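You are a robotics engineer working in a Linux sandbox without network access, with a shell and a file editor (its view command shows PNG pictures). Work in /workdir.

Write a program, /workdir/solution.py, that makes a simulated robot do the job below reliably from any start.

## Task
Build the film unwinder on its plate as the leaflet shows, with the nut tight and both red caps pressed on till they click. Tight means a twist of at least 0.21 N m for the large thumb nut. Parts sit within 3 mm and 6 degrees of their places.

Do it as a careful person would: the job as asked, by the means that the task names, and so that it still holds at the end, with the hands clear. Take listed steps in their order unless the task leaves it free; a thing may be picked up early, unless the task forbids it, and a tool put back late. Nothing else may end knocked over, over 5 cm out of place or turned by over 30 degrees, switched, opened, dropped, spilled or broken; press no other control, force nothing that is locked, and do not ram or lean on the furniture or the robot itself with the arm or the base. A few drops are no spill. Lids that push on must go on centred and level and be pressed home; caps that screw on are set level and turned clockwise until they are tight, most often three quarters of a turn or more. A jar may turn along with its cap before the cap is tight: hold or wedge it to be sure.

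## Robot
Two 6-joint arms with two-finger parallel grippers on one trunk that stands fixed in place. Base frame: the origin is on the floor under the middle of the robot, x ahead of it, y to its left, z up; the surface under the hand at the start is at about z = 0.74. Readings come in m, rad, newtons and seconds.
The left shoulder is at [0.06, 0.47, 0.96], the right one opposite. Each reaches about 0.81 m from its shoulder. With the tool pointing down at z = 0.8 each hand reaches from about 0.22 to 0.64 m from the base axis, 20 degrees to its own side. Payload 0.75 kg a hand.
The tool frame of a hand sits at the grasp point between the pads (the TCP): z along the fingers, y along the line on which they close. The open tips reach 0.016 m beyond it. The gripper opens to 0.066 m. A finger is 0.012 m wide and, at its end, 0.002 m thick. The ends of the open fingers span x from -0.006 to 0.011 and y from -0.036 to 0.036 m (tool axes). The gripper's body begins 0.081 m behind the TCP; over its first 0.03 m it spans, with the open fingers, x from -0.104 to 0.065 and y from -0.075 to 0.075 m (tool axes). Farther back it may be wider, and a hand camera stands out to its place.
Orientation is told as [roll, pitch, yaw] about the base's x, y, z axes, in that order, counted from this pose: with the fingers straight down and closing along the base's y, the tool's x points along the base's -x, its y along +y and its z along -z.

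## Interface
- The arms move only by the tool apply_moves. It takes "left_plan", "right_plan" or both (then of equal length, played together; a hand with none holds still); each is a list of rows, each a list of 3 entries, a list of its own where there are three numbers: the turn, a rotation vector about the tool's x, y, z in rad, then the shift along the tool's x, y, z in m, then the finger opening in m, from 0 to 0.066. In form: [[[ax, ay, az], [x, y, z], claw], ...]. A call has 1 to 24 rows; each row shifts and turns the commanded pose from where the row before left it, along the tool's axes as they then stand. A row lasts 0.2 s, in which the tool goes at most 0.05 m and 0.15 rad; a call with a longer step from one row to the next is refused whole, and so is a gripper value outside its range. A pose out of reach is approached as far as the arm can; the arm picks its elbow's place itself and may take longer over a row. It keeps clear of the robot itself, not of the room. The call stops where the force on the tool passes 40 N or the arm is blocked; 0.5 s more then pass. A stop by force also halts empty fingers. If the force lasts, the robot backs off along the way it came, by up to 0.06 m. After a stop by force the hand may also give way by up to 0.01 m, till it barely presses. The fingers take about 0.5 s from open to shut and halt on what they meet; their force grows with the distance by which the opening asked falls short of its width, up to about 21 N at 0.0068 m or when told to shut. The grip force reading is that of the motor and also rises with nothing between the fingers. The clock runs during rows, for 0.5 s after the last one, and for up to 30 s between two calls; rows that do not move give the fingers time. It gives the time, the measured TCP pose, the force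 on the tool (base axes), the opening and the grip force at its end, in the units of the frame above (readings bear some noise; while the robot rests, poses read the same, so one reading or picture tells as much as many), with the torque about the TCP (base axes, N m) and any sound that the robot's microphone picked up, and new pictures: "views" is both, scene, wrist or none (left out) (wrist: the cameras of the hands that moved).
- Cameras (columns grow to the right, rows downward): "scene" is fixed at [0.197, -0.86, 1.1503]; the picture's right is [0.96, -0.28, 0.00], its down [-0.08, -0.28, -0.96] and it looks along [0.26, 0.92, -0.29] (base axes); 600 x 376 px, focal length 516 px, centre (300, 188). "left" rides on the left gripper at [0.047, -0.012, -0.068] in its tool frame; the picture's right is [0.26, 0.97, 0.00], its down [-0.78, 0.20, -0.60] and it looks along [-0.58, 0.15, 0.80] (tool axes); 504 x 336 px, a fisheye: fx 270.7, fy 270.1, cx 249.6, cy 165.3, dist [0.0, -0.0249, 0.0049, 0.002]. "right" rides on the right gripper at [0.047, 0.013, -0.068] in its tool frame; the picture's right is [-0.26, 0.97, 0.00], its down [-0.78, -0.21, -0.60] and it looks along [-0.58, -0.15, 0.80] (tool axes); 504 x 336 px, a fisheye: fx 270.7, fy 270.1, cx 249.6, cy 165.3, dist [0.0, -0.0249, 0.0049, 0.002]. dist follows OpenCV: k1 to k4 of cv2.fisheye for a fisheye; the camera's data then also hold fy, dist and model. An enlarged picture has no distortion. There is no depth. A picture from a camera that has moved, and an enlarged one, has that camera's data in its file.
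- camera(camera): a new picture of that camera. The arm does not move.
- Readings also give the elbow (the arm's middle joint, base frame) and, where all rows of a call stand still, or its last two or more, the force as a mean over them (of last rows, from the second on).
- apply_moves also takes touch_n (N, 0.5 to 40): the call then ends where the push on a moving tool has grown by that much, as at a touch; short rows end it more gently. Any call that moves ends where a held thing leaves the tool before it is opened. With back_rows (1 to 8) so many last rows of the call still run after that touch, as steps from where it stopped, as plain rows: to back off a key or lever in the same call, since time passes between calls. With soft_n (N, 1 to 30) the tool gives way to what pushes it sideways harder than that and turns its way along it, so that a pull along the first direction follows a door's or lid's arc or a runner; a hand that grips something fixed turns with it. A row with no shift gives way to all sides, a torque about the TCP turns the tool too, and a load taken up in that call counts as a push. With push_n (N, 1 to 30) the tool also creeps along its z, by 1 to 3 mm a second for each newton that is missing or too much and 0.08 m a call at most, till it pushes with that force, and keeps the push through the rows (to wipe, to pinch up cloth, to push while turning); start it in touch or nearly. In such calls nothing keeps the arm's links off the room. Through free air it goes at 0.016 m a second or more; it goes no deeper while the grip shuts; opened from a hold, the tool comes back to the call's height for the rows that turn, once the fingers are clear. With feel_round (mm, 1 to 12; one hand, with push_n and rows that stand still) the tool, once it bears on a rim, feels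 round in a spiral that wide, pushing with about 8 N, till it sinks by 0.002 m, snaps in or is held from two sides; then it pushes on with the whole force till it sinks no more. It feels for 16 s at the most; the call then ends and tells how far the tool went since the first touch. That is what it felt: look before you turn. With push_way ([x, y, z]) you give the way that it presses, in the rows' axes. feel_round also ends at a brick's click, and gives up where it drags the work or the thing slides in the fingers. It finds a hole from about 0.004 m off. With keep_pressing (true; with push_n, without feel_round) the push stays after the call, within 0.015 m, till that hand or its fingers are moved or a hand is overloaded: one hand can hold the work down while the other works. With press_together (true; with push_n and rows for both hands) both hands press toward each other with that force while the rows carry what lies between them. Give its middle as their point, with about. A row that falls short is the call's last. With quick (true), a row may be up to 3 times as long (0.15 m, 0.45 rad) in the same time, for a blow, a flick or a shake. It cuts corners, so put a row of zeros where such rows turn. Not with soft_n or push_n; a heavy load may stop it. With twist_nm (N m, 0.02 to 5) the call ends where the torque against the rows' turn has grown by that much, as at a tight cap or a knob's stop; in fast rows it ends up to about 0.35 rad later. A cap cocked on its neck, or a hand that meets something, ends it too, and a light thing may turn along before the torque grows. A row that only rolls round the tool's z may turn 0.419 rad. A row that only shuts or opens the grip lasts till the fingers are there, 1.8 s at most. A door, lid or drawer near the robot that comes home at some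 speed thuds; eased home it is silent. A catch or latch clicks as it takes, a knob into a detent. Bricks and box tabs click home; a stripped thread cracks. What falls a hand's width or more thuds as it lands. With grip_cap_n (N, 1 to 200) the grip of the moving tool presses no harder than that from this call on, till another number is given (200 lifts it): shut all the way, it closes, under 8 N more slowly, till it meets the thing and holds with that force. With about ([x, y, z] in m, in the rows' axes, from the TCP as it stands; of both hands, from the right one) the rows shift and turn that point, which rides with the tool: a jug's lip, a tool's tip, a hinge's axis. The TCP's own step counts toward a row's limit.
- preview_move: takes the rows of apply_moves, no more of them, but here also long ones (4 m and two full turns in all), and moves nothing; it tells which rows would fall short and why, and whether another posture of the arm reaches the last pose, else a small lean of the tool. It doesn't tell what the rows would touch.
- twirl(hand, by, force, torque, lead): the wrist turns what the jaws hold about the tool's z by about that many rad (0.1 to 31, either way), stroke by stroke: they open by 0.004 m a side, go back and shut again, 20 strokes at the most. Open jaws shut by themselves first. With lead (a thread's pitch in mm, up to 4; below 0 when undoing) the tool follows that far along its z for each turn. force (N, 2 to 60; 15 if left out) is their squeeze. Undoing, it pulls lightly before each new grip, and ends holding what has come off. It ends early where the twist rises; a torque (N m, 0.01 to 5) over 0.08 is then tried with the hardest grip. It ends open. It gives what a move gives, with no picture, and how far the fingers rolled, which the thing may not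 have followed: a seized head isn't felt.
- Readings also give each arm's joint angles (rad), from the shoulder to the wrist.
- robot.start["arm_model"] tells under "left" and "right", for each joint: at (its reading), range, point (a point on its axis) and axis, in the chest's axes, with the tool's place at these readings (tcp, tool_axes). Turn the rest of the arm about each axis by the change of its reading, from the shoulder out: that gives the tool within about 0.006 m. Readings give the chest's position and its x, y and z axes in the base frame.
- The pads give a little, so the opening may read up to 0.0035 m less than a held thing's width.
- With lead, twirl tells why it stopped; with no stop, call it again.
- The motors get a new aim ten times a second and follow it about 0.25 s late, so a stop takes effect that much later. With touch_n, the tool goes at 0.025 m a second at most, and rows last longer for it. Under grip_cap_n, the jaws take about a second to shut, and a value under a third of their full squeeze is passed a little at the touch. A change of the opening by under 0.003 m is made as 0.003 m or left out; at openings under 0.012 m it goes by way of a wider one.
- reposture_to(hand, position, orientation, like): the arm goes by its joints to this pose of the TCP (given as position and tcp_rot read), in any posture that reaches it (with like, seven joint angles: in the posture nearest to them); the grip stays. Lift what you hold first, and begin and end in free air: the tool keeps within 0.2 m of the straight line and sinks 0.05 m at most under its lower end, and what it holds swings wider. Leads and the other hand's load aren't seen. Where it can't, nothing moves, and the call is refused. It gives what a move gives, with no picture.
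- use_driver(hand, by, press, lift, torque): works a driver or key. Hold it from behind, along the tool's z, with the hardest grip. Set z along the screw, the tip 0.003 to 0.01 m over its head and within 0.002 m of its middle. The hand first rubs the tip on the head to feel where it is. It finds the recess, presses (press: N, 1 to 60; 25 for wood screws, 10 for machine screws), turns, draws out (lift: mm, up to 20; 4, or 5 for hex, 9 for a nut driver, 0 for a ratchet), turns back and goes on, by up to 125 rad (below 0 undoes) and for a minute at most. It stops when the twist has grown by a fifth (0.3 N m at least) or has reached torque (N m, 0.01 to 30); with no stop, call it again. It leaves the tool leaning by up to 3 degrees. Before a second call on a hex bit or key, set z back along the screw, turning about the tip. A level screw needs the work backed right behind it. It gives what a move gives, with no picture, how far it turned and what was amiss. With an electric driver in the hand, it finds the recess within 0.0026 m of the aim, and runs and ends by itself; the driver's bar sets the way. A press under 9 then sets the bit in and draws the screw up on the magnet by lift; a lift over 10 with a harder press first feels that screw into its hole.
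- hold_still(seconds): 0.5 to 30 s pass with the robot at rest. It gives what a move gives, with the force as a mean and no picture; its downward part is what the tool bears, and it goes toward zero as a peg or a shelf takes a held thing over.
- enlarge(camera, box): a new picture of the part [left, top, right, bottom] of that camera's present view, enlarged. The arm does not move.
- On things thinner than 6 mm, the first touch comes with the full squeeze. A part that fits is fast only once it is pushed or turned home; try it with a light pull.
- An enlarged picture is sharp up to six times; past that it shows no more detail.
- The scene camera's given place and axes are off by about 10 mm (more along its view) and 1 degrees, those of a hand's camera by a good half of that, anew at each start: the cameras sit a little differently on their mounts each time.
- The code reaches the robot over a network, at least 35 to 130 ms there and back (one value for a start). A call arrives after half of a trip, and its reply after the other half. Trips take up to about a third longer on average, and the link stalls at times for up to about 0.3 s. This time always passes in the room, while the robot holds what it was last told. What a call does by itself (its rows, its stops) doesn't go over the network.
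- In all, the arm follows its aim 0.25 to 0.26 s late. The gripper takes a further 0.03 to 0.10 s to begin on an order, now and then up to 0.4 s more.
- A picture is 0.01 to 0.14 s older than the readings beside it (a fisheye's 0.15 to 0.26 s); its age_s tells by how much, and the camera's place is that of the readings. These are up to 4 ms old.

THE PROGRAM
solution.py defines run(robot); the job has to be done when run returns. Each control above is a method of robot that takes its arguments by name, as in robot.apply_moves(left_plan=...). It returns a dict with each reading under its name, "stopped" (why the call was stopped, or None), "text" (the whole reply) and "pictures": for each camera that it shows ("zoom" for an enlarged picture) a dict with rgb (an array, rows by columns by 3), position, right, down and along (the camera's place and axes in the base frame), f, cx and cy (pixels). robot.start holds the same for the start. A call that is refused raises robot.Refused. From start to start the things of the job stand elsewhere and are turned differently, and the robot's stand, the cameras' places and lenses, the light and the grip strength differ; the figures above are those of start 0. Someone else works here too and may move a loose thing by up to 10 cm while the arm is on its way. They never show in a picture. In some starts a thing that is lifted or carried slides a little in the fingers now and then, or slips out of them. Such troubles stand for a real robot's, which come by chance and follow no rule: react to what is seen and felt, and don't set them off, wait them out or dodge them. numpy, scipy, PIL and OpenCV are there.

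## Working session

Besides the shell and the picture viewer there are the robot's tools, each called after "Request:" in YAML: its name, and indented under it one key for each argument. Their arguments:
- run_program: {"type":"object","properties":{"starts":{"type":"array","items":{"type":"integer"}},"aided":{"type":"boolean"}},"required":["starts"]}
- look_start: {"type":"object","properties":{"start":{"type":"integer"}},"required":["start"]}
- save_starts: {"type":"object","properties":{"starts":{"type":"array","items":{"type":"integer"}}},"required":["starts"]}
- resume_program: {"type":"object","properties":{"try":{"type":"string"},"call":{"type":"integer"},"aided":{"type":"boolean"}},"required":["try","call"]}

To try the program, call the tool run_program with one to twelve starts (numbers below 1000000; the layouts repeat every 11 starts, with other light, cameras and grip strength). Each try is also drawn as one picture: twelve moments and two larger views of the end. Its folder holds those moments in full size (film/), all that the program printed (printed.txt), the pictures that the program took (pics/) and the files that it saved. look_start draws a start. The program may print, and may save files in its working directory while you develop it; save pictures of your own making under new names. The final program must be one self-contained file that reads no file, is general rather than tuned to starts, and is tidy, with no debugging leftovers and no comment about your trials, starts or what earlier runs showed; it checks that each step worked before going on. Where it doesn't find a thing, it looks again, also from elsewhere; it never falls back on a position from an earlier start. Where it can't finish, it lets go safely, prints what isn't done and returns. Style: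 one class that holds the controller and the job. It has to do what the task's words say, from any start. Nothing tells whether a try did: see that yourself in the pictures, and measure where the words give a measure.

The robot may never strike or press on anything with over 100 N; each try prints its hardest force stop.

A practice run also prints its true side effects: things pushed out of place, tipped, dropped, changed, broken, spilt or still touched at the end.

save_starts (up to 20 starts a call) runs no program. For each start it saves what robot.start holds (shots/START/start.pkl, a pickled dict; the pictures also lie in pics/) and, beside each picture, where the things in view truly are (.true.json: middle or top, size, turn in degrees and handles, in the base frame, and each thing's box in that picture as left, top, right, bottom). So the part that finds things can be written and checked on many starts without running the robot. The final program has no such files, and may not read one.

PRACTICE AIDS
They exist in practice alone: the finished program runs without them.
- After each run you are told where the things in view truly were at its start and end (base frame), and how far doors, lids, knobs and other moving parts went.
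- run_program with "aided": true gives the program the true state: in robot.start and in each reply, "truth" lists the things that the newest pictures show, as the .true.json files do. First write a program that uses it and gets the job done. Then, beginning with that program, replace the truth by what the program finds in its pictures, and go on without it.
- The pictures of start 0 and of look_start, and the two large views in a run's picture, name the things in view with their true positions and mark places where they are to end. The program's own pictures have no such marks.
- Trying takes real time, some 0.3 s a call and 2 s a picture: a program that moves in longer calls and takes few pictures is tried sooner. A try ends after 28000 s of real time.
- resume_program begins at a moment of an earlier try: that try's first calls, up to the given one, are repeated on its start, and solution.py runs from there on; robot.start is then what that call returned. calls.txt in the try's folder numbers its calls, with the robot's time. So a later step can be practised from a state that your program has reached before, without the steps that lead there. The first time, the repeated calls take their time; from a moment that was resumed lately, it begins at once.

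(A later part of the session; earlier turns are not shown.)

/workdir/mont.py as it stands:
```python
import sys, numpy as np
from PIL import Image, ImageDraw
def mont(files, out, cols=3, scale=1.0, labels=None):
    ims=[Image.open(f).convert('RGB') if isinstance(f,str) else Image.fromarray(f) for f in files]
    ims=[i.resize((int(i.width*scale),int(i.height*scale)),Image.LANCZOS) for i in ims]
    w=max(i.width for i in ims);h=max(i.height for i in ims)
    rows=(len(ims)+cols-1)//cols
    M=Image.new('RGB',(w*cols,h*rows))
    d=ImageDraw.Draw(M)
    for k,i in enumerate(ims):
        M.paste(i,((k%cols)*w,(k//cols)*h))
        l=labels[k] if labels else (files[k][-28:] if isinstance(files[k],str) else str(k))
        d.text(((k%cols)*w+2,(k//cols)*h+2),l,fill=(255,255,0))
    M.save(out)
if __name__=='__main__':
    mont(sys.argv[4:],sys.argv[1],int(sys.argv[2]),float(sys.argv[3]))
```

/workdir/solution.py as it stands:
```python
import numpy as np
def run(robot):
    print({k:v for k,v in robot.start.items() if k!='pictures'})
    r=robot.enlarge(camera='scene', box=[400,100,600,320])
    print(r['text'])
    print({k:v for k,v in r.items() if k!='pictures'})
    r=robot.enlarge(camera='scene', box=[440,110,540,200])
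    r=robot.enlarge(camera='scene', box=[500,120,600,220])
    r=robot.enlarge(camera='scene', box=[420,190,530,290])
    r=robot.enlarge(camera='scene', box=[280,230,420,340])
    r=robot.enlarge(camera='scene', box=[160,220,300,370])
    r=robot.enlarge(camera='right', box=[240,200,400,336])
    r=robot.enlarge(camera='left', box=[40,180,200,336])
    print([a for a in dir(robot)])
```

View /workdir/v/a.png

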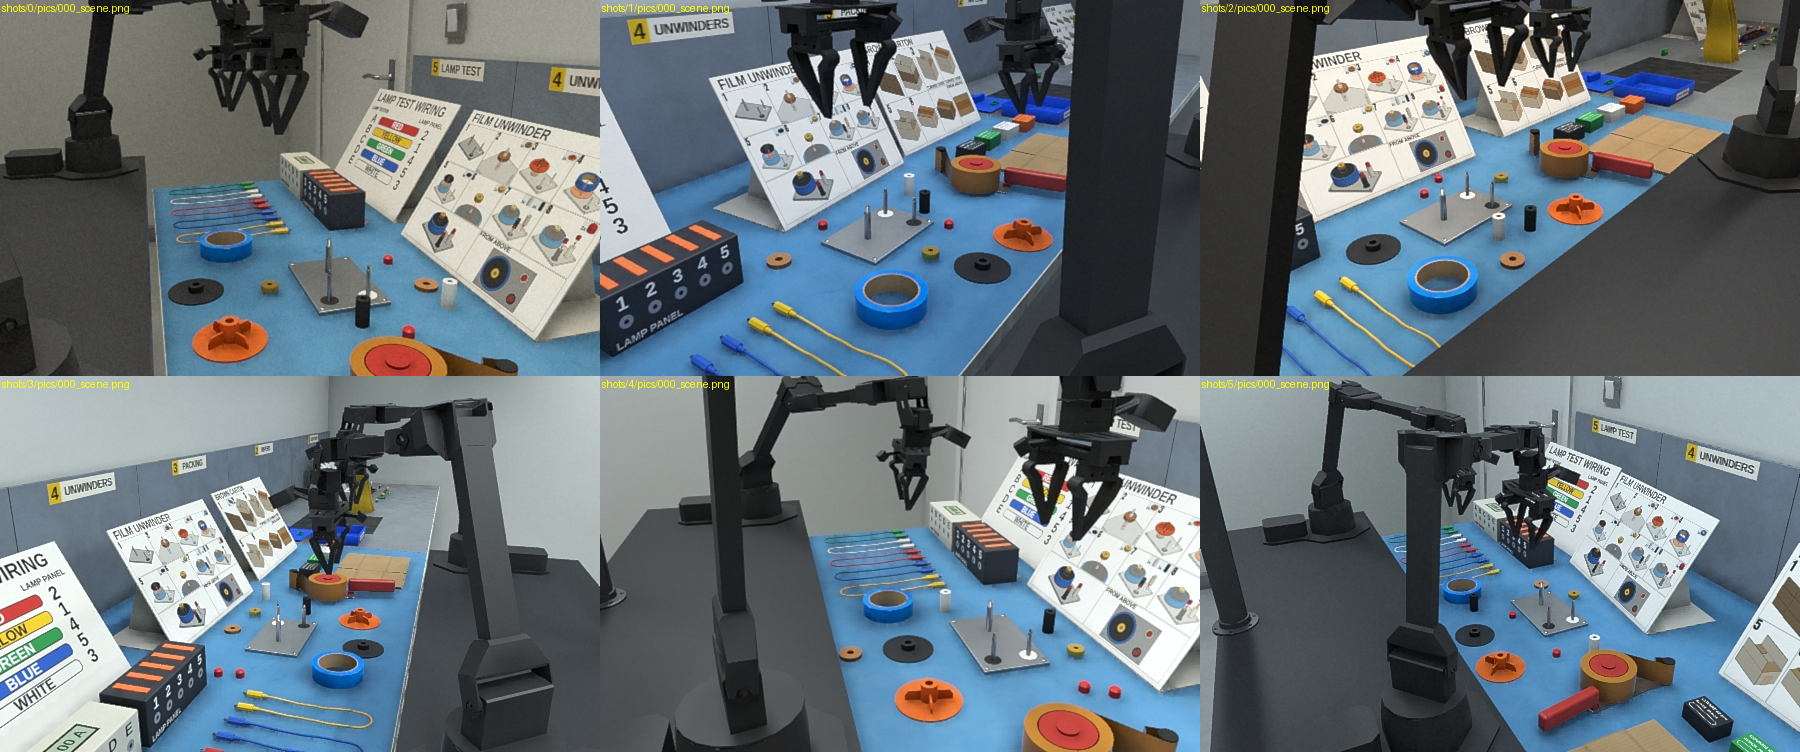

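View /workdir/v/b.png

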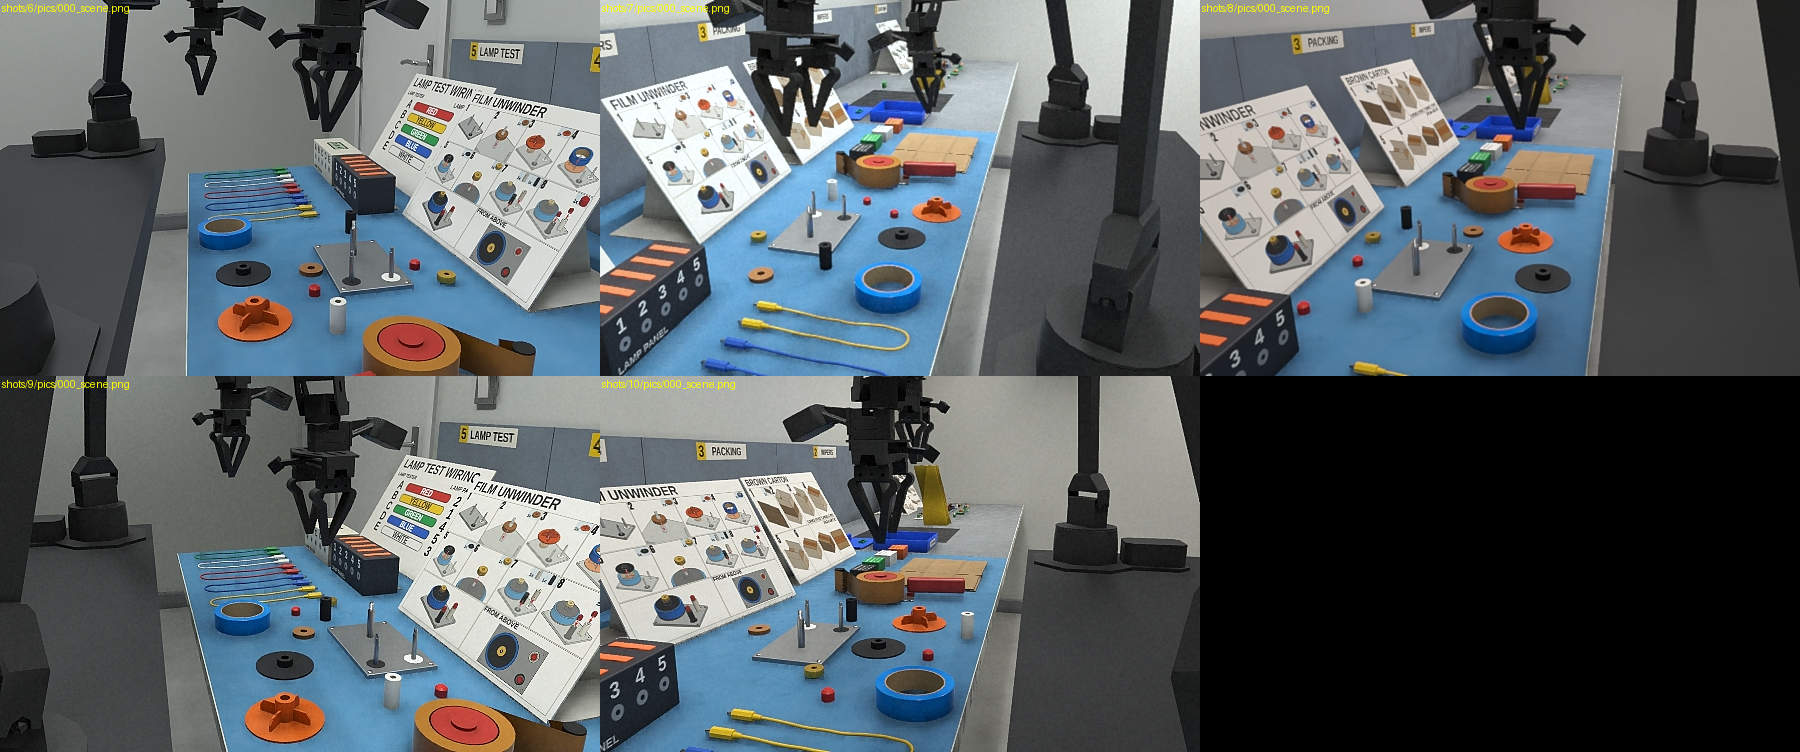

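```bash
cd /workdir && cat > t1.py <<'EOF'
import pickle, numpy as np
# spindle foot, black foot, white foot, read off the montage
P={0:[(330,277),(329,299),(368,295)],1:[(268,237),(313,222),(285,213)],2:[(243,218),(287,209),(267,198)],3:[(277,266),(299,249),(277,247)],4:[(389,253),(392,284),(428,280)],5:[(341,230),(348,250),(372,247)],6:[(353,255),(351,281),(391,277)],7:[(209,238),(244,217),(212,214)],8:[(216,274),(249,251),(219,247)],9:[(370,259),(376,286),(413,282)],10:[(201,271),(241,255),(212,253)]}
for s,pts in P.items():
    d=pickle.load(open(f'shots/{s}/start.pkl','rb'))['pictures']['scene']
    out=[]
    for u,v in pts:
        r=np.array(d['along'])+np.array(d['right'])*(u-d['cx'])/d['f']+np.array(d['down'])*(v-d['cy'])/d['f']
        p=np.array(d['position']);p=p+r*(0.746-p[2])/r[2]
        out.append('(%.3f %.3f) R %.3f L %.3f'%(p[0],p[1],np.hypot(p[0]-.06,p[1]+.47),np.hypot(p[0]-.06,p[1]-.47)))
    print(s,' | '.join(out))
EOF
python3 t1.py; python3 mont.py v/a.png 4 0.8 shots/{0,1,2,3,4,5,6,7}/pics/000_{left,right}.png
```

```text
0 (0.466 -0.109) R 0.543 L 0.708 | (0.440 -0.180) R 0.478 L 0.753 | (0.504 -0.185) R 0.527 L 0.791
1 (0.523 0.086) R 0.724 L 0.601 | (0.489 -0.008) R 0.631 L 0.642 | (0.555 -0.009) R 0.676 L 0.689
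2 (0.479 -0.078) R 0.574 L 0.690 | (0.440 -0.156) R 0.492 L 0.732 | (0.500 -0.165) R 0.536 L 0.772
3 (0.467 0.041) R 0.654 L 0.591 | (0.445 -0.058) R 0.564 L 0.653 | (0.499 -0.055) R 0.604 L 0.684
4 (0.503 -0.127) R 0.560 L 0.743 | (0.463 -0.227) R 0.470 L 0.805 | (0.529 -0.232) R 0.525 L 0.844
5 (0.479 -0.058) R 0.588 L 0.674 | (0.449 -0.148) R 0.505 L 0.731 | (0.508 -0.160) R 0.545 L 0.773
6 (0.516 -0.132) R 0.567 L 0.755 | (0.484 -0.225) R 0.490 L 0.814 | (0.550 -0.224) R 0.548 L 0.850
7 (0.551 0.064) R 0.725 L 0.637 | (0.520 -0.042) R 0.628 L 0.688 | (0.589 -0.040) R 0.682 L 0.735
8 (0.492 -0.072) R 0.587 L 0.693 | (0.467 -0.165) R 0.509 L 0.754 | (0.526 -0.166) R 0.556 L 0.789
9 (0.542 -0.030) R 0.652 L 0.695 | (0.507 -0.128) R 0.563 L 0.747 | (0.572 -0.134) R 0.612 L 0.792
10 (0.540 -0.076) R 0.621 L 0.727 | (0.502 -0.171) R 0.534 L 0.779 | (0.560 -0.168) R 0.584 L 0.810
```

View /workdir/v/a.png

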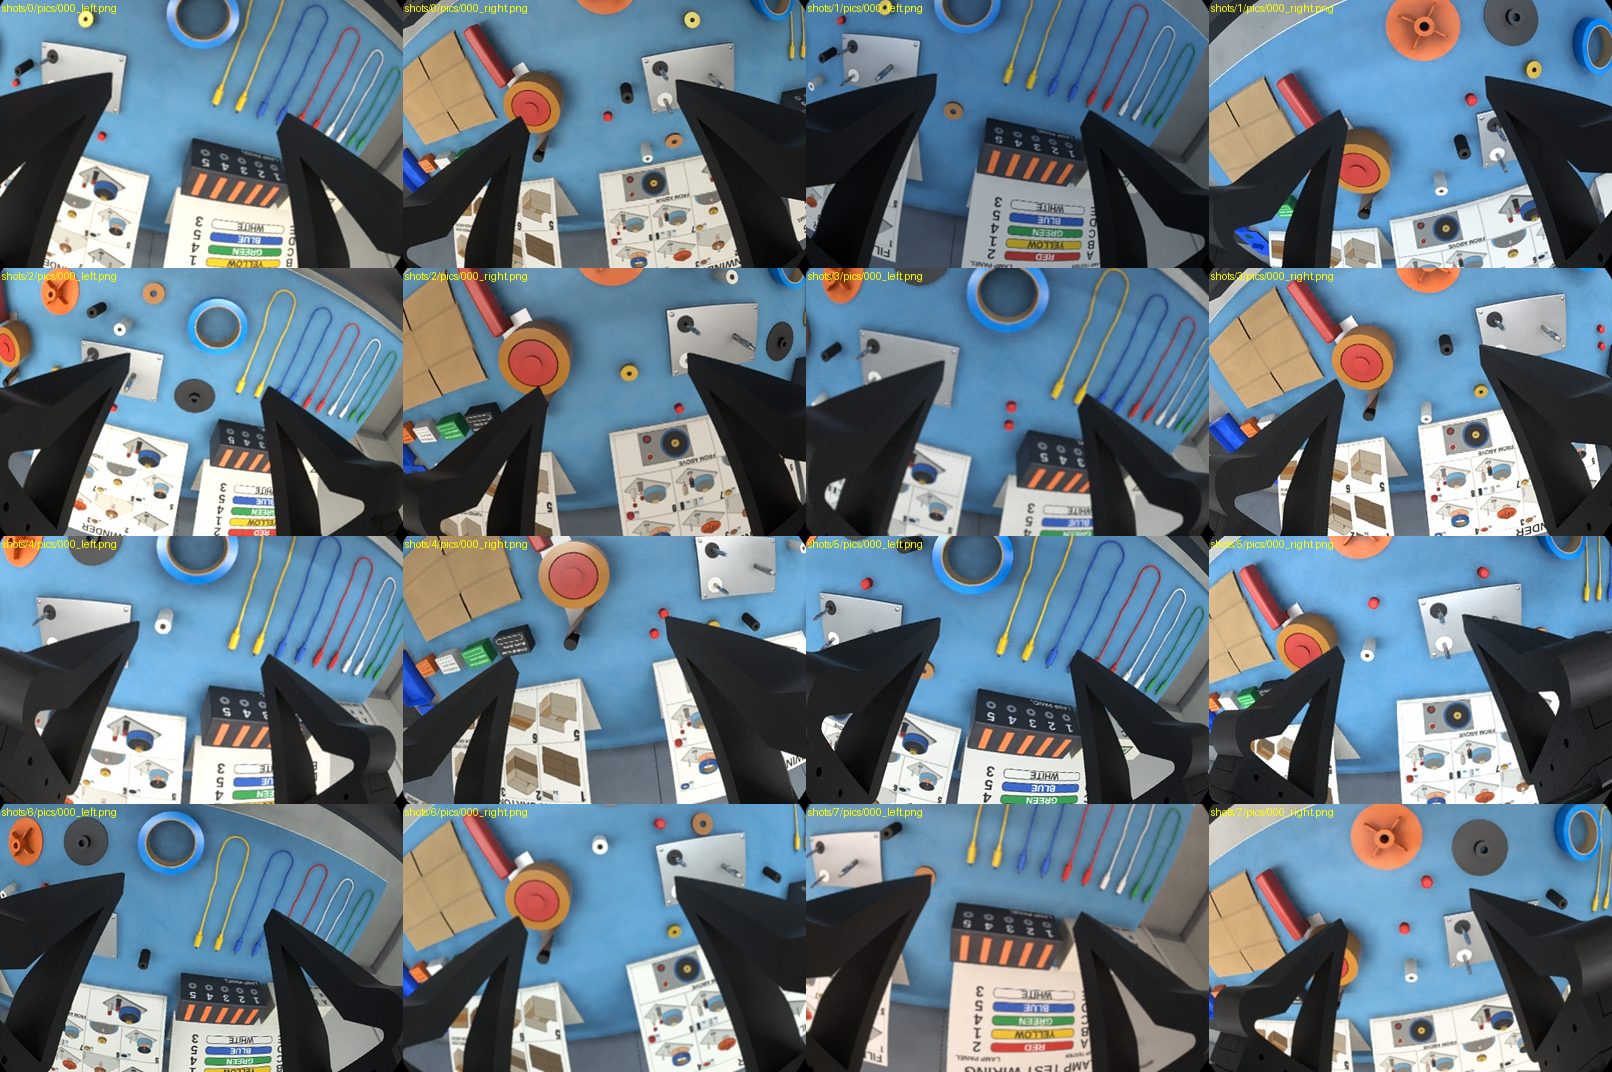

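```bash
cd /workdir && mkdir -p dev && cat > dev/base.py <<'EOF'
import numpy as np, pickle, os, time
from scipy.spatial.transform import Rotation as Rot
R0=np.diag([-1.,1,-1])
def rv(v): return Rot.from_rotvec(v).as_matrix()
def lg(R): return Rot.from_matrix(R).as_rotvec()
def rpy(a): return Rot.from_euler('xyz',a).as_matrix()@R0
def toolR(yaw,lean=0.,roll=0.):
    return rv([0,0,yaw])@rv([0,-lean,0])@R0@rv([0,0,roll])
SH={'left':np.array([.06,.47,.96]),'right':np.array([.06,-.47,.96])}
def azim(h,p): return np.arctan2(p[1]-SH[h][1],p[0]-SH[h][0])
class X:
    def __init__(s,robot):
        s.robot=robot; s.r=dict(robot.start); s.log=[]
        s.cmd={h:s.pose(h) for h in SH}; s.open={h:s.r[h+'_opening'] for h in SH}
    def pose(s,h): return np.array(s.r[h+'_position']),rpy(s.r[h+'_tcp_rot'])
    def upd(s,r):
        s.r.update({k:v for k,v in r.items() if k not in('pictures',)}); return r
    def rows(s,h,p,R,op=None,step=.03,astep=.12,n=None):
        p0,R0_=s.cmd[h]
        if op is not None: s.open[h]=op
        w=lg(R0_.T@R); d=np.array(p)-p0
        n=n or int(max(1,np.ceil(np.linalg.norm(d)/step),np.ceil(np.linalg.norm(w)/astep)))
        out=[]
        for i in range(n):
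            Ri=R0_@rv(w*i/n)
            out.append([(w/n).tolist(),(Ri.T@d/n).tolist(),s.open[h]])
        s.cmd[h]=(np.array(p,float),R)
        return out
    def go(s,h,p,R,op=None,still=0,step=.03,n=None,**kw):
        rows=s.rows(h,p,R,op,step=step,n=n)+[[[0,0,0],[0,0,0],s.open[h]]]*still
        while rows:
            r=s.upd(s.robot.apply_moves(**{h+'_plan':rows[:24]},**kw)); rows=rows[24:]
            if r['stopped']: print('STOP',r['stopped']); break
        return r
    def err(s,h):
        p,R=s.pose(h); return np.round((p-s.cmd[h][0])*1e3,1),np.round(np.degrees(lg(R@s.cmd[h][1].T)),2)
    def shot(s,cam,box=None,tag=''):
        r=s.robot.camera(camera=cam) if box is None else s.robot.enlarge(camera=cam,box=[int(b) for b in box])
        pic=list(r['pictures'].values())[0]
        s.log.append(dict(tag=tag,cam=cam,box=box,pic=pic,r={k:v for k,v in s.r.items() if k not in('pictures','text')},truth=r.get('truth')))
        return pic
    def save(s,name='log.pkl'): pickle.dump(s.log,open(name,'wb'))
def fish_project(pic,P):
    d=np.array(P)-np.array(pic['position']); x,y,z=d@np.array(pic['right']),d@np.array(pic['down']),d@np.array(pic['along'])
    if 'dist' not in pic: return pic['cx']+pic['f']*x/z,pic['cy']+pic['f']*y/z
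    r=np.hypot(x,y); th=np.arctan2(r,z); k=pic['dist']; td=th*(1+k[0]*th**2+k[1]*th**4+k[2]*th**6+k[3]*th**8)
    return pic['cx']+pic['f']*td*x/r,pic['cy']+pic['fy']*td*y/r
EOF
cat > dev/e1.py <<'EOF'
def run(robot):
    x=X(robot); h='right'
    print(os.getcwd())
    p,R=x.cmd[h]
    def show(t): print(t,'t',x.r['clock'],x.err(h),x.r[h+'_wrist_force'],x.r[h+'_moment'],x.r[h+'_joint angles'])
    for i in range(2):
        r=x.go(h,p,R); show('zero')
    print(r['text']); print(r.keys())
    x.go('left',[.3,.25,1.03],toolR(0))
    P=np.array([.44,-.15,.88]); R=toolR(azim(h,P))
    x.go(h,P,R); show('go')
    for i in range(2):
        x.go(h,P,R); show('zero')
    for ax in range(3):
      for sg in [1,1,1,1,1,-1,-1,-1,-1,-1,-1,-1,1,1]:
        P=P+np.eye(3)[ax]*.001*sg
        x.go(h,P,R); print(ax,sg,x.r[h+'_position'],x.r[h+'_tcp_rot'],x.r[h+'_wrist_force'],x.r[h+'_joint angles'])
    r=robot.preview_move(right_plan=x.rows(h,[.62,-.05,.8],toolR(.6),n=1)); print(r)
    x.cmd[h]=(P,R)
    pic=x.shot(h)
    x.shot(h,[0,0,504,336])
    x.shot(h,[100,0,400,300])
    u,v=fish_project(pic,[.466,-.109,.8]); x.shot(h,[u-50,v-50,u+50,v+50])
    x.save()
EOF
cat dev/base.py dev/e1.py > solution.py
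```

```text
(no output)
```

Request:
run_program:
  starts: [0]

```text
start 0: the program ran to its end; ended at 40 s after 53 calls; force stops 0; side effects: none; picture: runs/003_start0/film.png
truly, at the start (base frame, m): brake washer middle [0.625, -0.157, 0.744], turned 161.0 degrees; roll hub middle [0.28, -0.224, 0.756], turned -105.0 degrees; guard film roll middle [0.322, 0.089, 0.755], turned -88.0 degrees; clamp disc middle [0.248, -0.064, 0.747], turned -46.0 degrees; black guide roller middle [0.474, -0.236, 0.762], turned -136.0 degrees; white guide roller middle [0.625, -0.223, 0.762], turned -103.0 degrees; large thumb nut middle [0.367, -0.096, 0.747], turned 87.0 degrees; red end cap middle [0.524, -0.284, 0.747], turned -118.0 degrees; red end cap middle [0.606, -0.048, 0.747], turned -147.0 degrees; yellow lead middle [0.326, 0.179, 0.743]; yellow plug middle [0.451, 0.157, 0.746], turned 90.0 degrees; yellow plug middle [0.451, 0.201, 0.746], turned 90.0 degrees; blue lead middle [0.326, 0.267, 0.743]; red tape gun middle [0.409, -0.421, 0.769], turned 10.0 degrees; blue plug middle [0.451, 0.245, 0.746], turned 90.0 degrees; blue plug middle [0.451, 0.289, 0.746], turned 90.0 degrees
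truly, at the end (base frame, m): brake washer middle [0.625, -0.157, 0.744], turned 161.0 degrees; roll hub middle [0.28, -0.224, 0.756], turned -105.0 degrees; guard film roll middle [0.322, 0.089, 0.755], turned -88.0 degrees; clamp disc middle [0.248, -0.064, 0.747], turned -46.0 degrees; black guide roller middle [0.474, -0.236, 0.762], turned -136.0 degrees; white guide roller middle [0.625, -0.223, 0.762], turned -103.0 degrees; large thumb nut middle [0.367, -0.096, 0.747], turned 87.0 degrees; red end cap middle [0.524, -0.284, 0.747], turned -118.0 degrees; red end cap middle [0.606, -0.048, 0.747], turned -147.0 degrees; red tape gun middle [0.409, -0.421, 0.769], turned 10.0 degrees; blue lead middle [0.326, 0.267, 0.743]; yellow lead middle [0.326, 0.179, 0.743]; red lead middle [0.326, 0.355, 0.743]; blue plug middle [0.451, 0.245, 0.746], turned 90.0 degrees; blue plug middle [0.451, 0.289, 0.746], turned 90.0 degrees; yellow plug middle [0.451, 0.201, 0.746], turned 90.0 degrees

1 -1 [0.44, -0.15, 0.8774] [-0.002, 0.005, 0.696] [4.9, 4.6, 1.5] [0.7, 0.585, 0.0, 1.326, -0.002, 1.237, 0.003]
1 -1 [0.4395, -0.1513, 0.8757] [-0.002, 0.009, 0.696] [6.2, 4.2, 1.1] [0.698, 0.585, 0.0, 1.332, -0.002, 1.236, 0.002]
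1 1 [0.4395, -0.1514, 0.8756] [-0.002, 0.01, 0.696] [5.3, 4.6, 0.3] [0.698, 0.585, 0.0, 1.333, -0.002, 1.234, 0.002]
1 1 [0.4394, -0.1515, 0.8756] [-0.002, 0.01, 0.696] [3.3, 2.2, 0.5] [0.698, 0.585, 0.0, 1.333, -0.002, 1.234, 0.002]
2 1 [0.4394, -0.1514, 0.8756] [-0.002, 0.01, 0.696] [-1.8, -2.4, -1.5] [0.698, 0.585, 0.0, 1.333, -0.002, 1.234, 0.002]
2 1 [0.4395, -0.1514, 0.8758] [-0.002, 0.009, 0.696] [-2.7, -2.2, -1.4] [0.698, 0.585, 0.0, 1.333, -0.002, 1.236, 0.002]
2 1 [0.4395, -0.1512, 0.8759] [-0.002, 0.009, 0.696] [-0.9, -1.1, -1.7] [0.698, 0.585, 0.0, 1.332, -0.002, 1.236, 0.003]
2 1 [0.439, -0.1515, 0.8761] [-0.002, 0.012, 0.696] [-4.0, -4.7, -2.7] [0.7, 0.585, 0.0, 1.332, -0.002, 1.239, 0.003]
2 1 [0.4392, -0.1516, 0.8766] [-0.002, 0.012, 0.696] [-4.8, -3.6, -3.0] [0.7, 0.585, 0.0, 1.332, -0.002, 1.239, 0.003]
2 -1 [0.4393, -0.1515, 0.8768] [-0.002, 0.012, 0.696] [0.2, -1.3, -1.0] [0.7, 0.585, 0.0, 1.33, -0.002, 1.239, 0.003]
2 -1 [0.4393, -0.1515, 0.8769] [-0.002, 0.011, 0.696] [0.3, -0.9, -1.4] [0.7, 0.583, 0.0, 1.33, -0.002, 1.239, 0.003]
2 -1 [0.4393, -0.1514, 0.877] [-0.002, 0.011, 0.696] [-3.7, -4.5, -0.7] [0.7, 0.583, 0.0, 1.33, -0.002, 1.239, 0.003]
2 -1 [0.4394, -0.1511, 0.8771] [-0.002, 0.011, 0.696] [-2.2, -2.6, 0.0] [0.7, 0.583, 0.0, 1.33, -0.002, 1.239, 0.003]
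2 -1 [0.4396, -0.151, 0.8771] [-0.002, 0.009, 0.696] [0.4, -0.3, 0.3] [0.7, 0.583, 0.0, 1.33, -0.002, 1.237, 0.003]
2 -1 [0.4399, -0.1507, 0.8771] [-0.002, 0.007, 0.696] [-0.5, 0.0, 0.1] [0.7, 0.585, 0.0, 1.33, -0.002, 1.236, 0.003]
2 -1 [0.4405, -0.1504, 0.8771] [-0.002, 0.003, 0.696] [4.2, 3.1, 1.7] [0.7, 0.585, 0.0, 1.33, -0.002, 1.232, 0.003]
2 1 [0.4404, -0.1504, 0.877] [-0.002, 0.003, 0.696] [2.9, 2.7, 0.9] [0.7, 0.585, 0.0, 1.33, -0.002, 1.232, 0.003]
2 1 [0.4404, -0.1505, 0.8769] [-0.002, 0.003, 0.696] [1.8, 2.1, 0.8] [0.7, 0.585, 0.0, 1.33, -0.002, 1.232, 0.003]
{'stopped': None, 'text': 'right hand would fall short: row 1 (row 1: joint 2 at its end (1 is at the shoulder); short by 0.11 m and 0.052 rad; no clear posture reaches the last pose from here)', 'right hand would fall short': 'row 1 (row 1: joint 2 at its end (1 is at the shoulder); short by 0.11 m and 0.052 rad; no clear posture reaches the last pose from here)', 'pictures': {}}
```

```bash
cd /workdir && head -62 runs/003_start0/printed.txt | cut -c1-330; ls runs/003_start0 runs/003_start0/pics; python3 mont.py v/a.png 2 1.3 runs/003_start0/pics/00[1-4]*.png
```

```text
/workdir/runs/003_start0
zero t 0.8 (array([-0.3,  0.1,  0. ]), array([ 0.  ,  0.11, -0.11])) [0.6, 1.9, 1.8] [-0.15, 0.1, 0.0] [0.682, 0.026, 0.0, 1.564, 0.002, 1.562, 0.682]
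zero t 1.6 (array([-0.3,  0.1, -0.1]), array([ 0.  ,  0.11, -0.11])) [0.9, 1.3, 1.0] [-0.16, 0.07, 0.0] [0.682, 0.026, 0.0, 1.566, 0.002, 1.56, 0.682]
clock: 1.6
left_position: [0.3412, 0.0935, 1.038]
left_tcp_rot: [0.009, 0.011, 0.0]
left_wrist_force: [0.3, -0.8, 0.4]
left_mean force: [0.04, -0.59, 0.33]
left_moment: [0.11, 0.02, 0.07]
left_opening: 0.066
left_grip_force: 0.1
left_joint angles: [0.929, 0.408, 0.0, 1.075, 0.003, 1.672, 0.927]
left_elbow: [0.1639, 0.3313, 1.2119]
right_position: [0.343, -0.2391, 1.0528]
right_tcp_rot: [-0.006, 0.009, -0.002]
right_wrist_force: [0.9, 1.3, 1.0]
right_mean force: [1.31, 1.49, 1.69]
right_moment: [-0.16, 0.07, 0.0]
right_opening: 0.066
right_grip_force: 0.1
right_joint angles: [0.682, 0.026, 0.0, 1.566, 0.002, 1.56, 0.682]
right_elbow: [0.1121, -0.428, 1.2581]
right joints allow a turn about the tool's z of: [2.269, -3.665]
chest position: [-0.0, 0.0, 0.96]
chest axes: [[1.0, 0.0, 0.0], [0.0, 1.0, 0.0], [0.0, 0.0, 1.0]]
dict_keys(['stopped', 'text', 'clock', 'left_position', 'left_tcp_rot', 'left_wrist_force', 'left_mean force', 'left_moment', 'left_opening', 'left_grip_force', 'left_joint angles', 'left_elbow', 'right_position', 'right_tcp_rot', 'right_wrist_force', 'right_mean force', 'right_moment', 'right_opening', 'right_grip_force', 'righ
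go t 5.5 (array([-1.5, -3.8,  1.5]), array([-0.11,  0.13, -0.62])) [-6.4, -6.5, 0.2] [-0.18, 0.28, -0.02] [0.696, 0.567, 0.0, 1.344, 0.0, 1.236, 0.007]
zero t 6.3 (array([-1.2, -3.1,  1. ]), array([-0.11,  0.13, -0.62])) [-7.1, -6.4, 0.5] [-0.14, 0.25, -0.03] [0.696, 0.569, 0.0, 1.342, 0.0, 1.234, 0.007]
zero t 7.1 (array([-1.1, -2.9,  1. ]), array([-0.07,  0.09, -0.51])) [-7.3, -5.2, 1.7] [-0.15, 0.24, -0.02] [0.698, 0.569, 0.0, 1.34, 0.0, 1.234, 0.007]
0 1 [0.4406, -0.1513, 0.8816] [0.0, -0.004, 0.691] [-8.5, -7.1, -1.1] [0.698, 0.572, 0.0, 1.333, 0.0, 1.234, 0.005]
0 1 [0.4413, -0.1505, 0.8817] [0.0, -0.005, 0.695] [-8.2, -7.2, -0.3] [0.698, 0.574, 0.0, 1.328, 0.0, 1.234, 0.003]
0 1 [0.4417, -0.1502, 0.8813] [0.0, -0.005, 0.695] [-7.4, -7.0, -0.8] [0.698, 0.576, 0.0, 1.326, 0.0, 1.234, 0.003]
0 1 [0.4428, -0.1494, 0.8819] [0.0, -0.007, 0.696] [-9.1, -7.7, 0.3] [0.698, 0.579, 0.0, 1.319, 0.0, 1.237, 0.002]
0 1 [0.4438, -0.1486, 0.8823] [0.0, -0.007, 0.696] [-9.5, -6.7, -1.1] [0.696, 0.583, 0.0, 1.311, 0.0, 1.241, 0.0]
0 -1 [0.444, -0.1485, 0.8824] [0.0, -0.007, 0.696] [-8.4, -7.0, -1.0] [0.696, 0.583, 0.0, 1.311, 0.0, 1.241, 0.0]
0 -1 [0.444, -0.1485, 0.8824] [0.0, -0.007, 0.696] [-2.8, -0.6, 0.6] [0.696, 0.585, 0.0, 1.311, 0.0, 1.241, 0.0]
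0 -1 [0.4432, -0.1493, 0.8812] [0.0, -0.002, 0.696] [3.8, 3.3, 2.3] [0.696, 0.585, 0.0, 1.314, 0.0, 1.241, 0.0]
0 -1 [0.4418, -0.1504, 0.8789] [0.0, 0.003, 0.696] [4.6, 3.4, 2.8] [0.696, 0.585, 0.0, 1.321, 0.0, 1.239, 0.0]
0 -1 [0.4417, -0.1504, 0.8787] [0.0, 0.003, 0.696] [4.4, 3.2, 1.8] [0.698, 0.585, 0.0, 1.323, 0.0, 1.239, 0.0]
0 -1 [0.4403, -0.1514, 0.8765] [0.0, 0.007, 0.696] [5.7, 3.4, 1.5] [0.698, 0.585, 0.0, 1.33, 0.0, 1.234, 0.002]
0 -1 [0.4392, -0.151, 0.8756] [0.0, 0.009, 0.695] [3.6, 1.9, 0.0] [0.7, 0.585, 0.0, 1.333, 0.0, 1.232, 0.003]
0 1 [0.4392, -0.151, 0.8756] [0.0, 0.009, 0.695] [1.4, 0.8, -0.5] [0.7, 0.585, 0.0, 1.333, 0.0, 1.232, 0.003]
0 1 [0.4392, -0.151, 0.8757] [0.0, 0.009, 0.696] [-5.3, -5.6, -1.7] [0.7, 0.585, 0.0, 1.333, 0.0, 1.232, 0.003]
1 1 [0.4393, -0.1509, 0.8759] [0.0, 0.007, 0.696] [-5.4, -4.1, -1.9] [0.7, 0.585, 0.0, 1.333, 0.0, 1.234, 0.003]
1 1 [0.4394, -0.1503, 0.8763] [0.0, 0.007, 0.695] [-3.8, -4.7, -1.3] [0.702, 0.585, 0.0, 1.332, 0.0, 1.234, 0.005]
1 1 [0.4397, -0.1493, 0.877] [0.0, 0.004, 0.695] [-6.8, -5.8, -1.6] [0.702, 0.585, 0.0, 1.328, 0.0, 1.234, 0.005]
1 1 [0.4398, -0.1484, 0.8777] [0.0, 0.002, 0.695] [-7.3, -5.8, -1.4] [0.703, 0.585, 0.0, 1.326, 0.0, 1.234, 0.007]
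1 1 [0.4399, -0.1477, 0.8787] [0.0, 0.0, 0.695] [-7.4, -5.7, -2.1] [0.703, 0.585, 0.0, 1.323, 0.0, 1.236, 0.009]
1 -1 [0.44, -0.1476, 0.8789] [0.0, 0.0, 0.695] [-7.4, -7.1, -1.1] [0.703, 0.585, 0.0, 1.321, -0.002, 1.237, 0.009]
1 -1 [0.4401, -0.1475, 0.879] [-0.002, 0.0, 0.695] [-5.3, -3.8, -1.6] [0.703, 0.585, 0.0, 1.321, -0.002, 1.237, 0.009]
1 -1 [0.4401, -0.1475, 0.879] [-0.002, 0.0, 0.695] [-2.3, -1.7, -0.3] [0.703, 0.585, 0.0, 1.321, -0.002, 1.237, 0.009]
1 -1 [0.4403, -0.1477, 0.879] [-0.001, 0.0, 0.697] [0.4, 0.8, 0.5] [0.703, 0.585, 0.0, 1.321, -0.002, 1.237, 0.007]
1 -1 [0.4402, -0.1488, 0.8783] [-0.001, 0.002, 0.697] [3.2, 4.0, 1.5] [0.702, 0.585, 0.0, 1.323, -0.002, 1.237, 0.005]
1 -1 [0.44, -0.15, 0.8774] [-0.002, 0.005, 0.696] [4.9, 4.6, 1.5] [0.7, 0.585, 0.0, 1.326, -0.002, 1.237, 0.003]
1 -1 [0.4395, -0.1513, 0.8757] [-0.002, 0.009, 0.696] [6.2, 4.2, 1.1] [0.698, 0.585, 0.0, 1.332, -0.002, 1.236, 0.002]
1 1 [0.4395, -0.1514, 0.8756] [-0.002, 0.01, 0.696] [5.3, 4.6, 0.3] [0.698, 0.585, 0.0, 1.333, -0.002, 1.234, 0.002]
1 1 [0.4394, -0.1515, 0.8756] [-0.002, 0.01, 0.696] [3.3, 2.2, 0.5] [0.698, 0.585, 0.0, 1.333, -0.002, 1.234, 0.002]
2 1 [0.4394, -0.1514, 0.8756] [-0.002, 0.01, 0.696] [-1.8, -2.4, -1.5] [0.698, 0.585, 0.0, 1.333, -0.002, 1.234, 0.002]
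2 1 [0.4395, -0.1514, 0.8758] [-0.002, 0.009, 0.696] [-2.7, -2.2, -1.4] [0.698, 0.585, 0.0, 1.333, -0.002, 1.236, 0.002]
2 1 [0.4395, -0.1512, 0.8759] [-0.002, 0.009, 0.696] [-0.9, -1.1, -1.7] [0.698, 0.585, 0.0, 1.332, -0.002, 1.236, 0.003]
2 1 [0.439, -0.1515, 0.8761] [-0.002, 0.012, 0.696] [-4.0, -4.7, -2.7] [0.7, 0.585, 0.0, 1.332, -0.002, 1.239, 0.003]
2 1 [0.4392, -0.1516, 0.8766] [-0.002, 0.012, 0.696] [-4.8, -3.6, -3.0] [0.7, 0.585, 0.0, 1.332, -0.002, 1.239, 0.003]
runs/003_start0:
calls.txt
film
film.png
log.pkl
pics
printed.txt
solution.py

runs/003_start0/pics:
000_left.json
000_left.png
000_right.json
000_right.png
000_scene.json
000_scene.png
057_right.json
057_right.png
058_zoom.json
058_zoom.png
059_zoom.json
059_zoom.png
060_zoom.json
060_zoom.pngTraceback (most recent call last):
  File "/workdir/mont.py", line 16, in <module>
    mont(sys.argv[4:],sys.argv[1],int(sys.argv[2]),float(sys.argv[3]))
    ~~~~^^^^^^^^^^^^^^^^^^^^^^^^^^^^^^^^^^^^^^^^^^^^^^^^^^^^^^^^^^^^^^
  File "/workdir/mont.py", line 4, in mont
    ims=[Image.open(f).convert('RGB') if isinstance(f,str) else Image.fromarray(f) for f in files]
         ~~~~~~~~~~^^^
    fp = builtins.open(filename, "rb")
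FileNotFoundError: [Errno 2] No such file or directory: 'runs/003_start0/pics/00[1-4]*.png'
```

View /workdir/v/a.png

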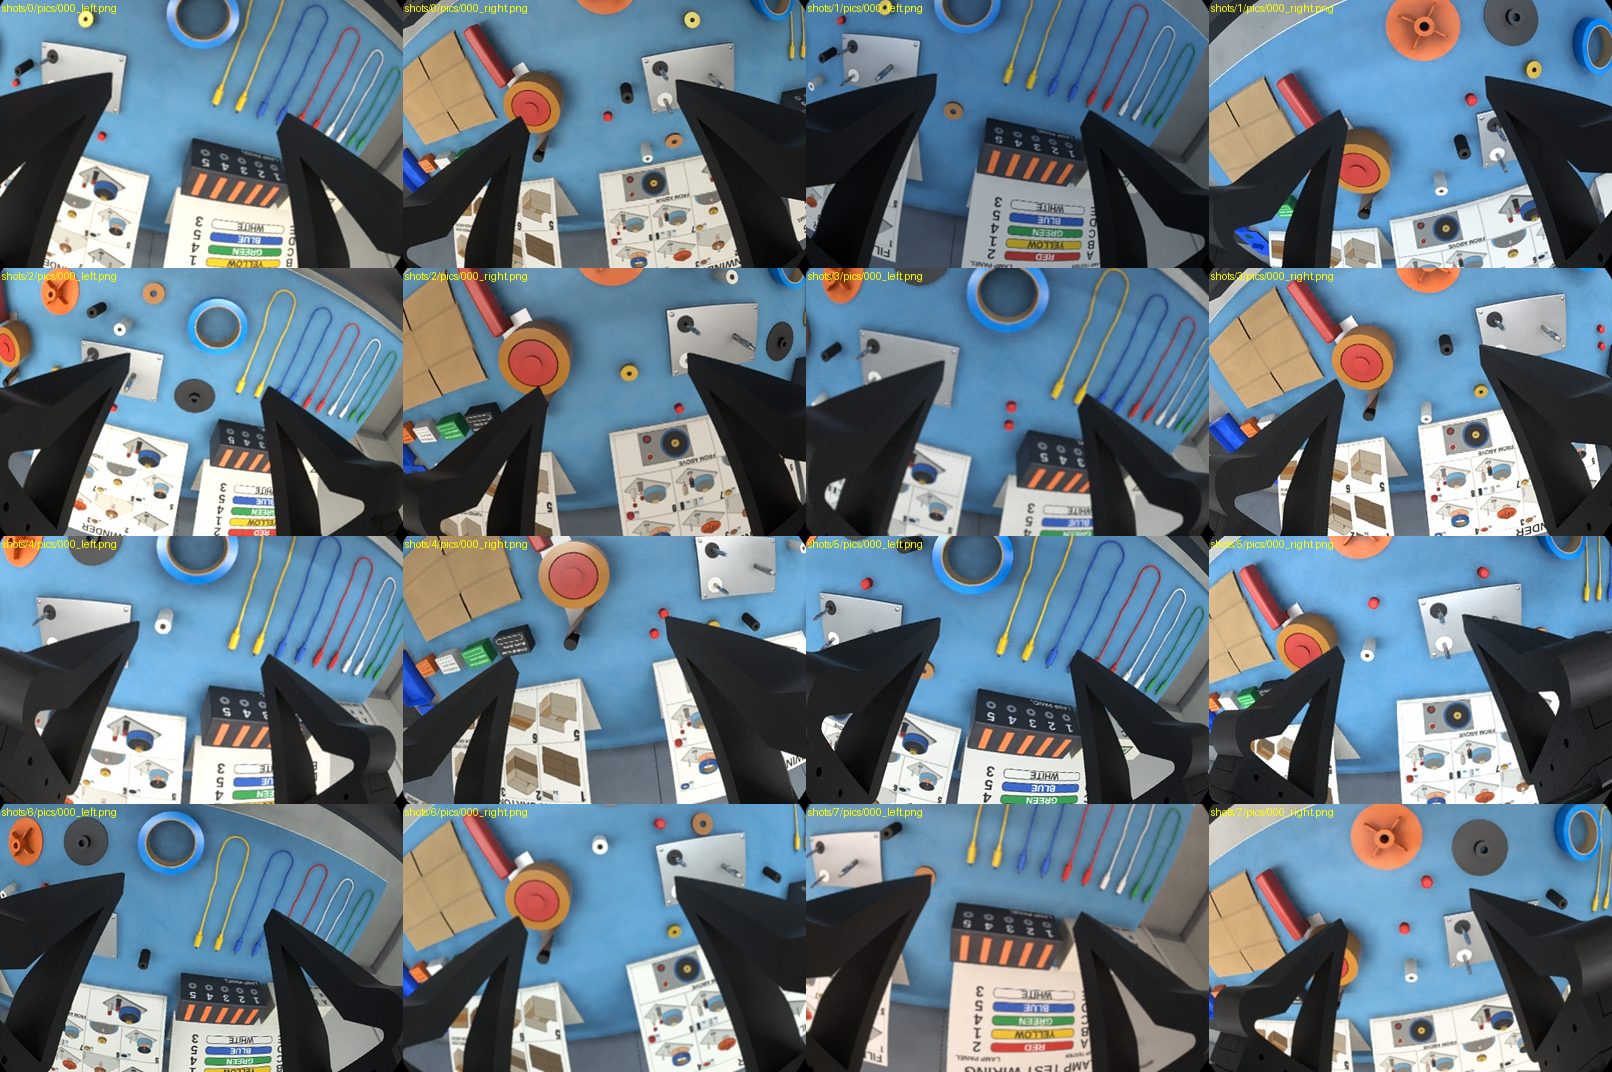

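```bash
cd /workdir && python3 mont.py v/a.png 2 1.2 runs/003_start0/pics/0[56]*.png; cat runs/003_start0/pics/0[56]*.json | cut -c1-1200
```

```text
{"position": [0.3962, -0.1715, 0.9448], "right": [-0.4242, 0.9056, -0.0029], "down": [0.7278, 0.3428, 0.594], "along": [0.5389, 0.2498, -0.8045], "f": 270.7, "cx": 249.6, "cy": 165.3, "fy": 270.1, "dist": [0.0, -0.0249, 0.0049, 0.002], "model": "fisheye", "age_s": 0.208}{"position": [0.3962, -0.1715, 0.9448], "right": [-0.4242, 0.9056, -0.0029], "down": [0.7278, 0.3428, 0.594], "along": [0.5389, 0.2498, -0.8045], "f": 117.5, "cx": 251.8, "cy": 251.8, "age_s": 0.188}{"position": [0.3962, -0.1715, 0.9448], "right": [-0.4242, 0.9056, -0.0029], "down": [0.7278, 0.3428, 0.594], "along": [0.5389, 0.2498, -0.8045], "f": 340.7, "cx": 250.9, "cy": 284.8, "age_s": 0.189}{"position": [0.3962, -0.1715, 0.9448], "right": [-0.4242, 0.9056, -0.0029], "down": [0.7278, 0.3428, 0.5939], "along": [0.5389, 0.2498, -0.8045], "f": 1279.8, "cx": 36.6, "cy": 366.3, "age_s": 0.179}
```

View /workdir/v/a.png

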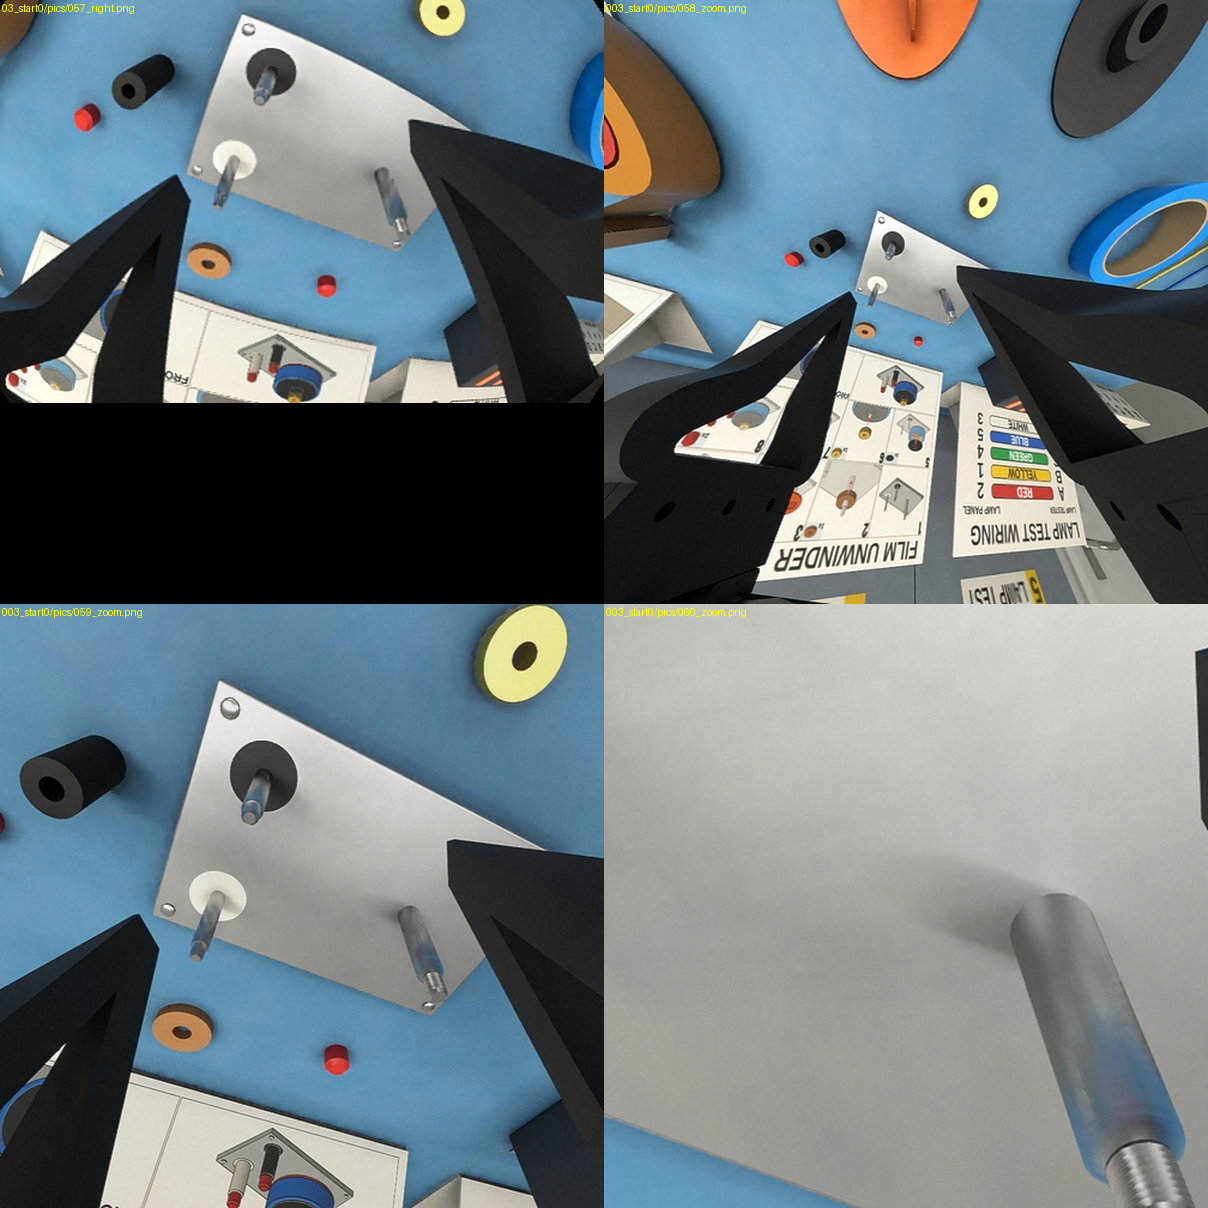

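```bash
cd /workdir && cat > dev/e2.py <<'EOF'
def cam_of(x,h):
    p,R=x.pose(h); s=1 if h=='right' else -1
    return dict(position=p+R@[.047,s*.0125,-.068],right=R@[-s*.26,.966,0],down=R@[-.78,-s*.205,-.595],along=R@[-.575,-s*.153,.803],f=270.7,fy=270.1,cx=249.6,cy=165.3,dist=[0,-.0249,.0049,.002])
def boxof(c,pts,m=12):
    uv=np.array([fish_project(c,p) for p in pts]); lo=np.clip(uv.min(0)-m,0,[480,310]); hi=np.clip(uv.max(0)+m,lo+20,[504,336]); return [*lo,*hi]
def run(robot):
    x=X(robot); rng=np.random.default_rng(1)
    C=np.array([.478,-.125,.746]); corners=[C+[a*.06,b*.1,0] for a in(-1,1) for b in (-1,1)]
    x.shot('scene',[280,230,420,340]); x.shot('scene',[305,235,365,305]); x.shot('scene',[330,255,400,315])
    for h,o in (('right','left'),('left','right')):
        x.go(o,[.28,SH[o][1]*.7,1.03],toolR(0))
        x.shot(h,[0,0,504,336],'open')
        N=22 if h=='right' else 10
        for i in range(N):
            lean=rng.uniform(-.1,.5) if h=='right' else rng.uniform(0,.45)
            roll=rng.uniform(-.7,.7) if i%2 else 0
            z=rng.uniform(.88,.97)
            R=toolR(azim(h,C)+roll,lean)
            d=R@[-.575,0,.803]; d=d+R@[.3,0,.2]; d/=np.linalg.norm(d)
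            cam=C-d*(z+.06-C[2])/-d[2]
            P=cam-R@[.047,0,-.068]; P[2]=max(P[2],.88)
            for k in range(30):
                W=P-.2*R[:,2]
                if np.linalg.norm(W-SH[h])<.59: break
                P[:2]+=(SH[h]-P)[:2]*.01
            for rep in range(2 if i<6 else 1):
                if i<6:
                    dP=np.array([.012,.0,.012])*(1-2*rep); dR=rv(np.array([.04,.04,.06])*(1-2*rep))
                    x.go(h,P+dP,dR@R)
                x.go(h,P,R,still=3)
                x.shot(h,boxof(cam_of(x,h),corners,25),'cal')
                x.log[-1]['cmd']=x.cmd[h]
                print(h,i,P.round(3),round(lean,2),round(roll,2),x.err(h),x.r[h+'_joint angles'])
        x.go(h,x.cmd[h][0]+[0,0,.05],x.cmd[h][1])
    try: print(robot.enlarge(camera='left',box=[-50,-100,300,250])['text'])
    except robot.Refused as e: print(e)
    x.log.append(dict(tag='start',r=robot.start)); x.save()
EOF
cat dev/base.py dev/e2.py > solution.py
```

```text
(no output)
```

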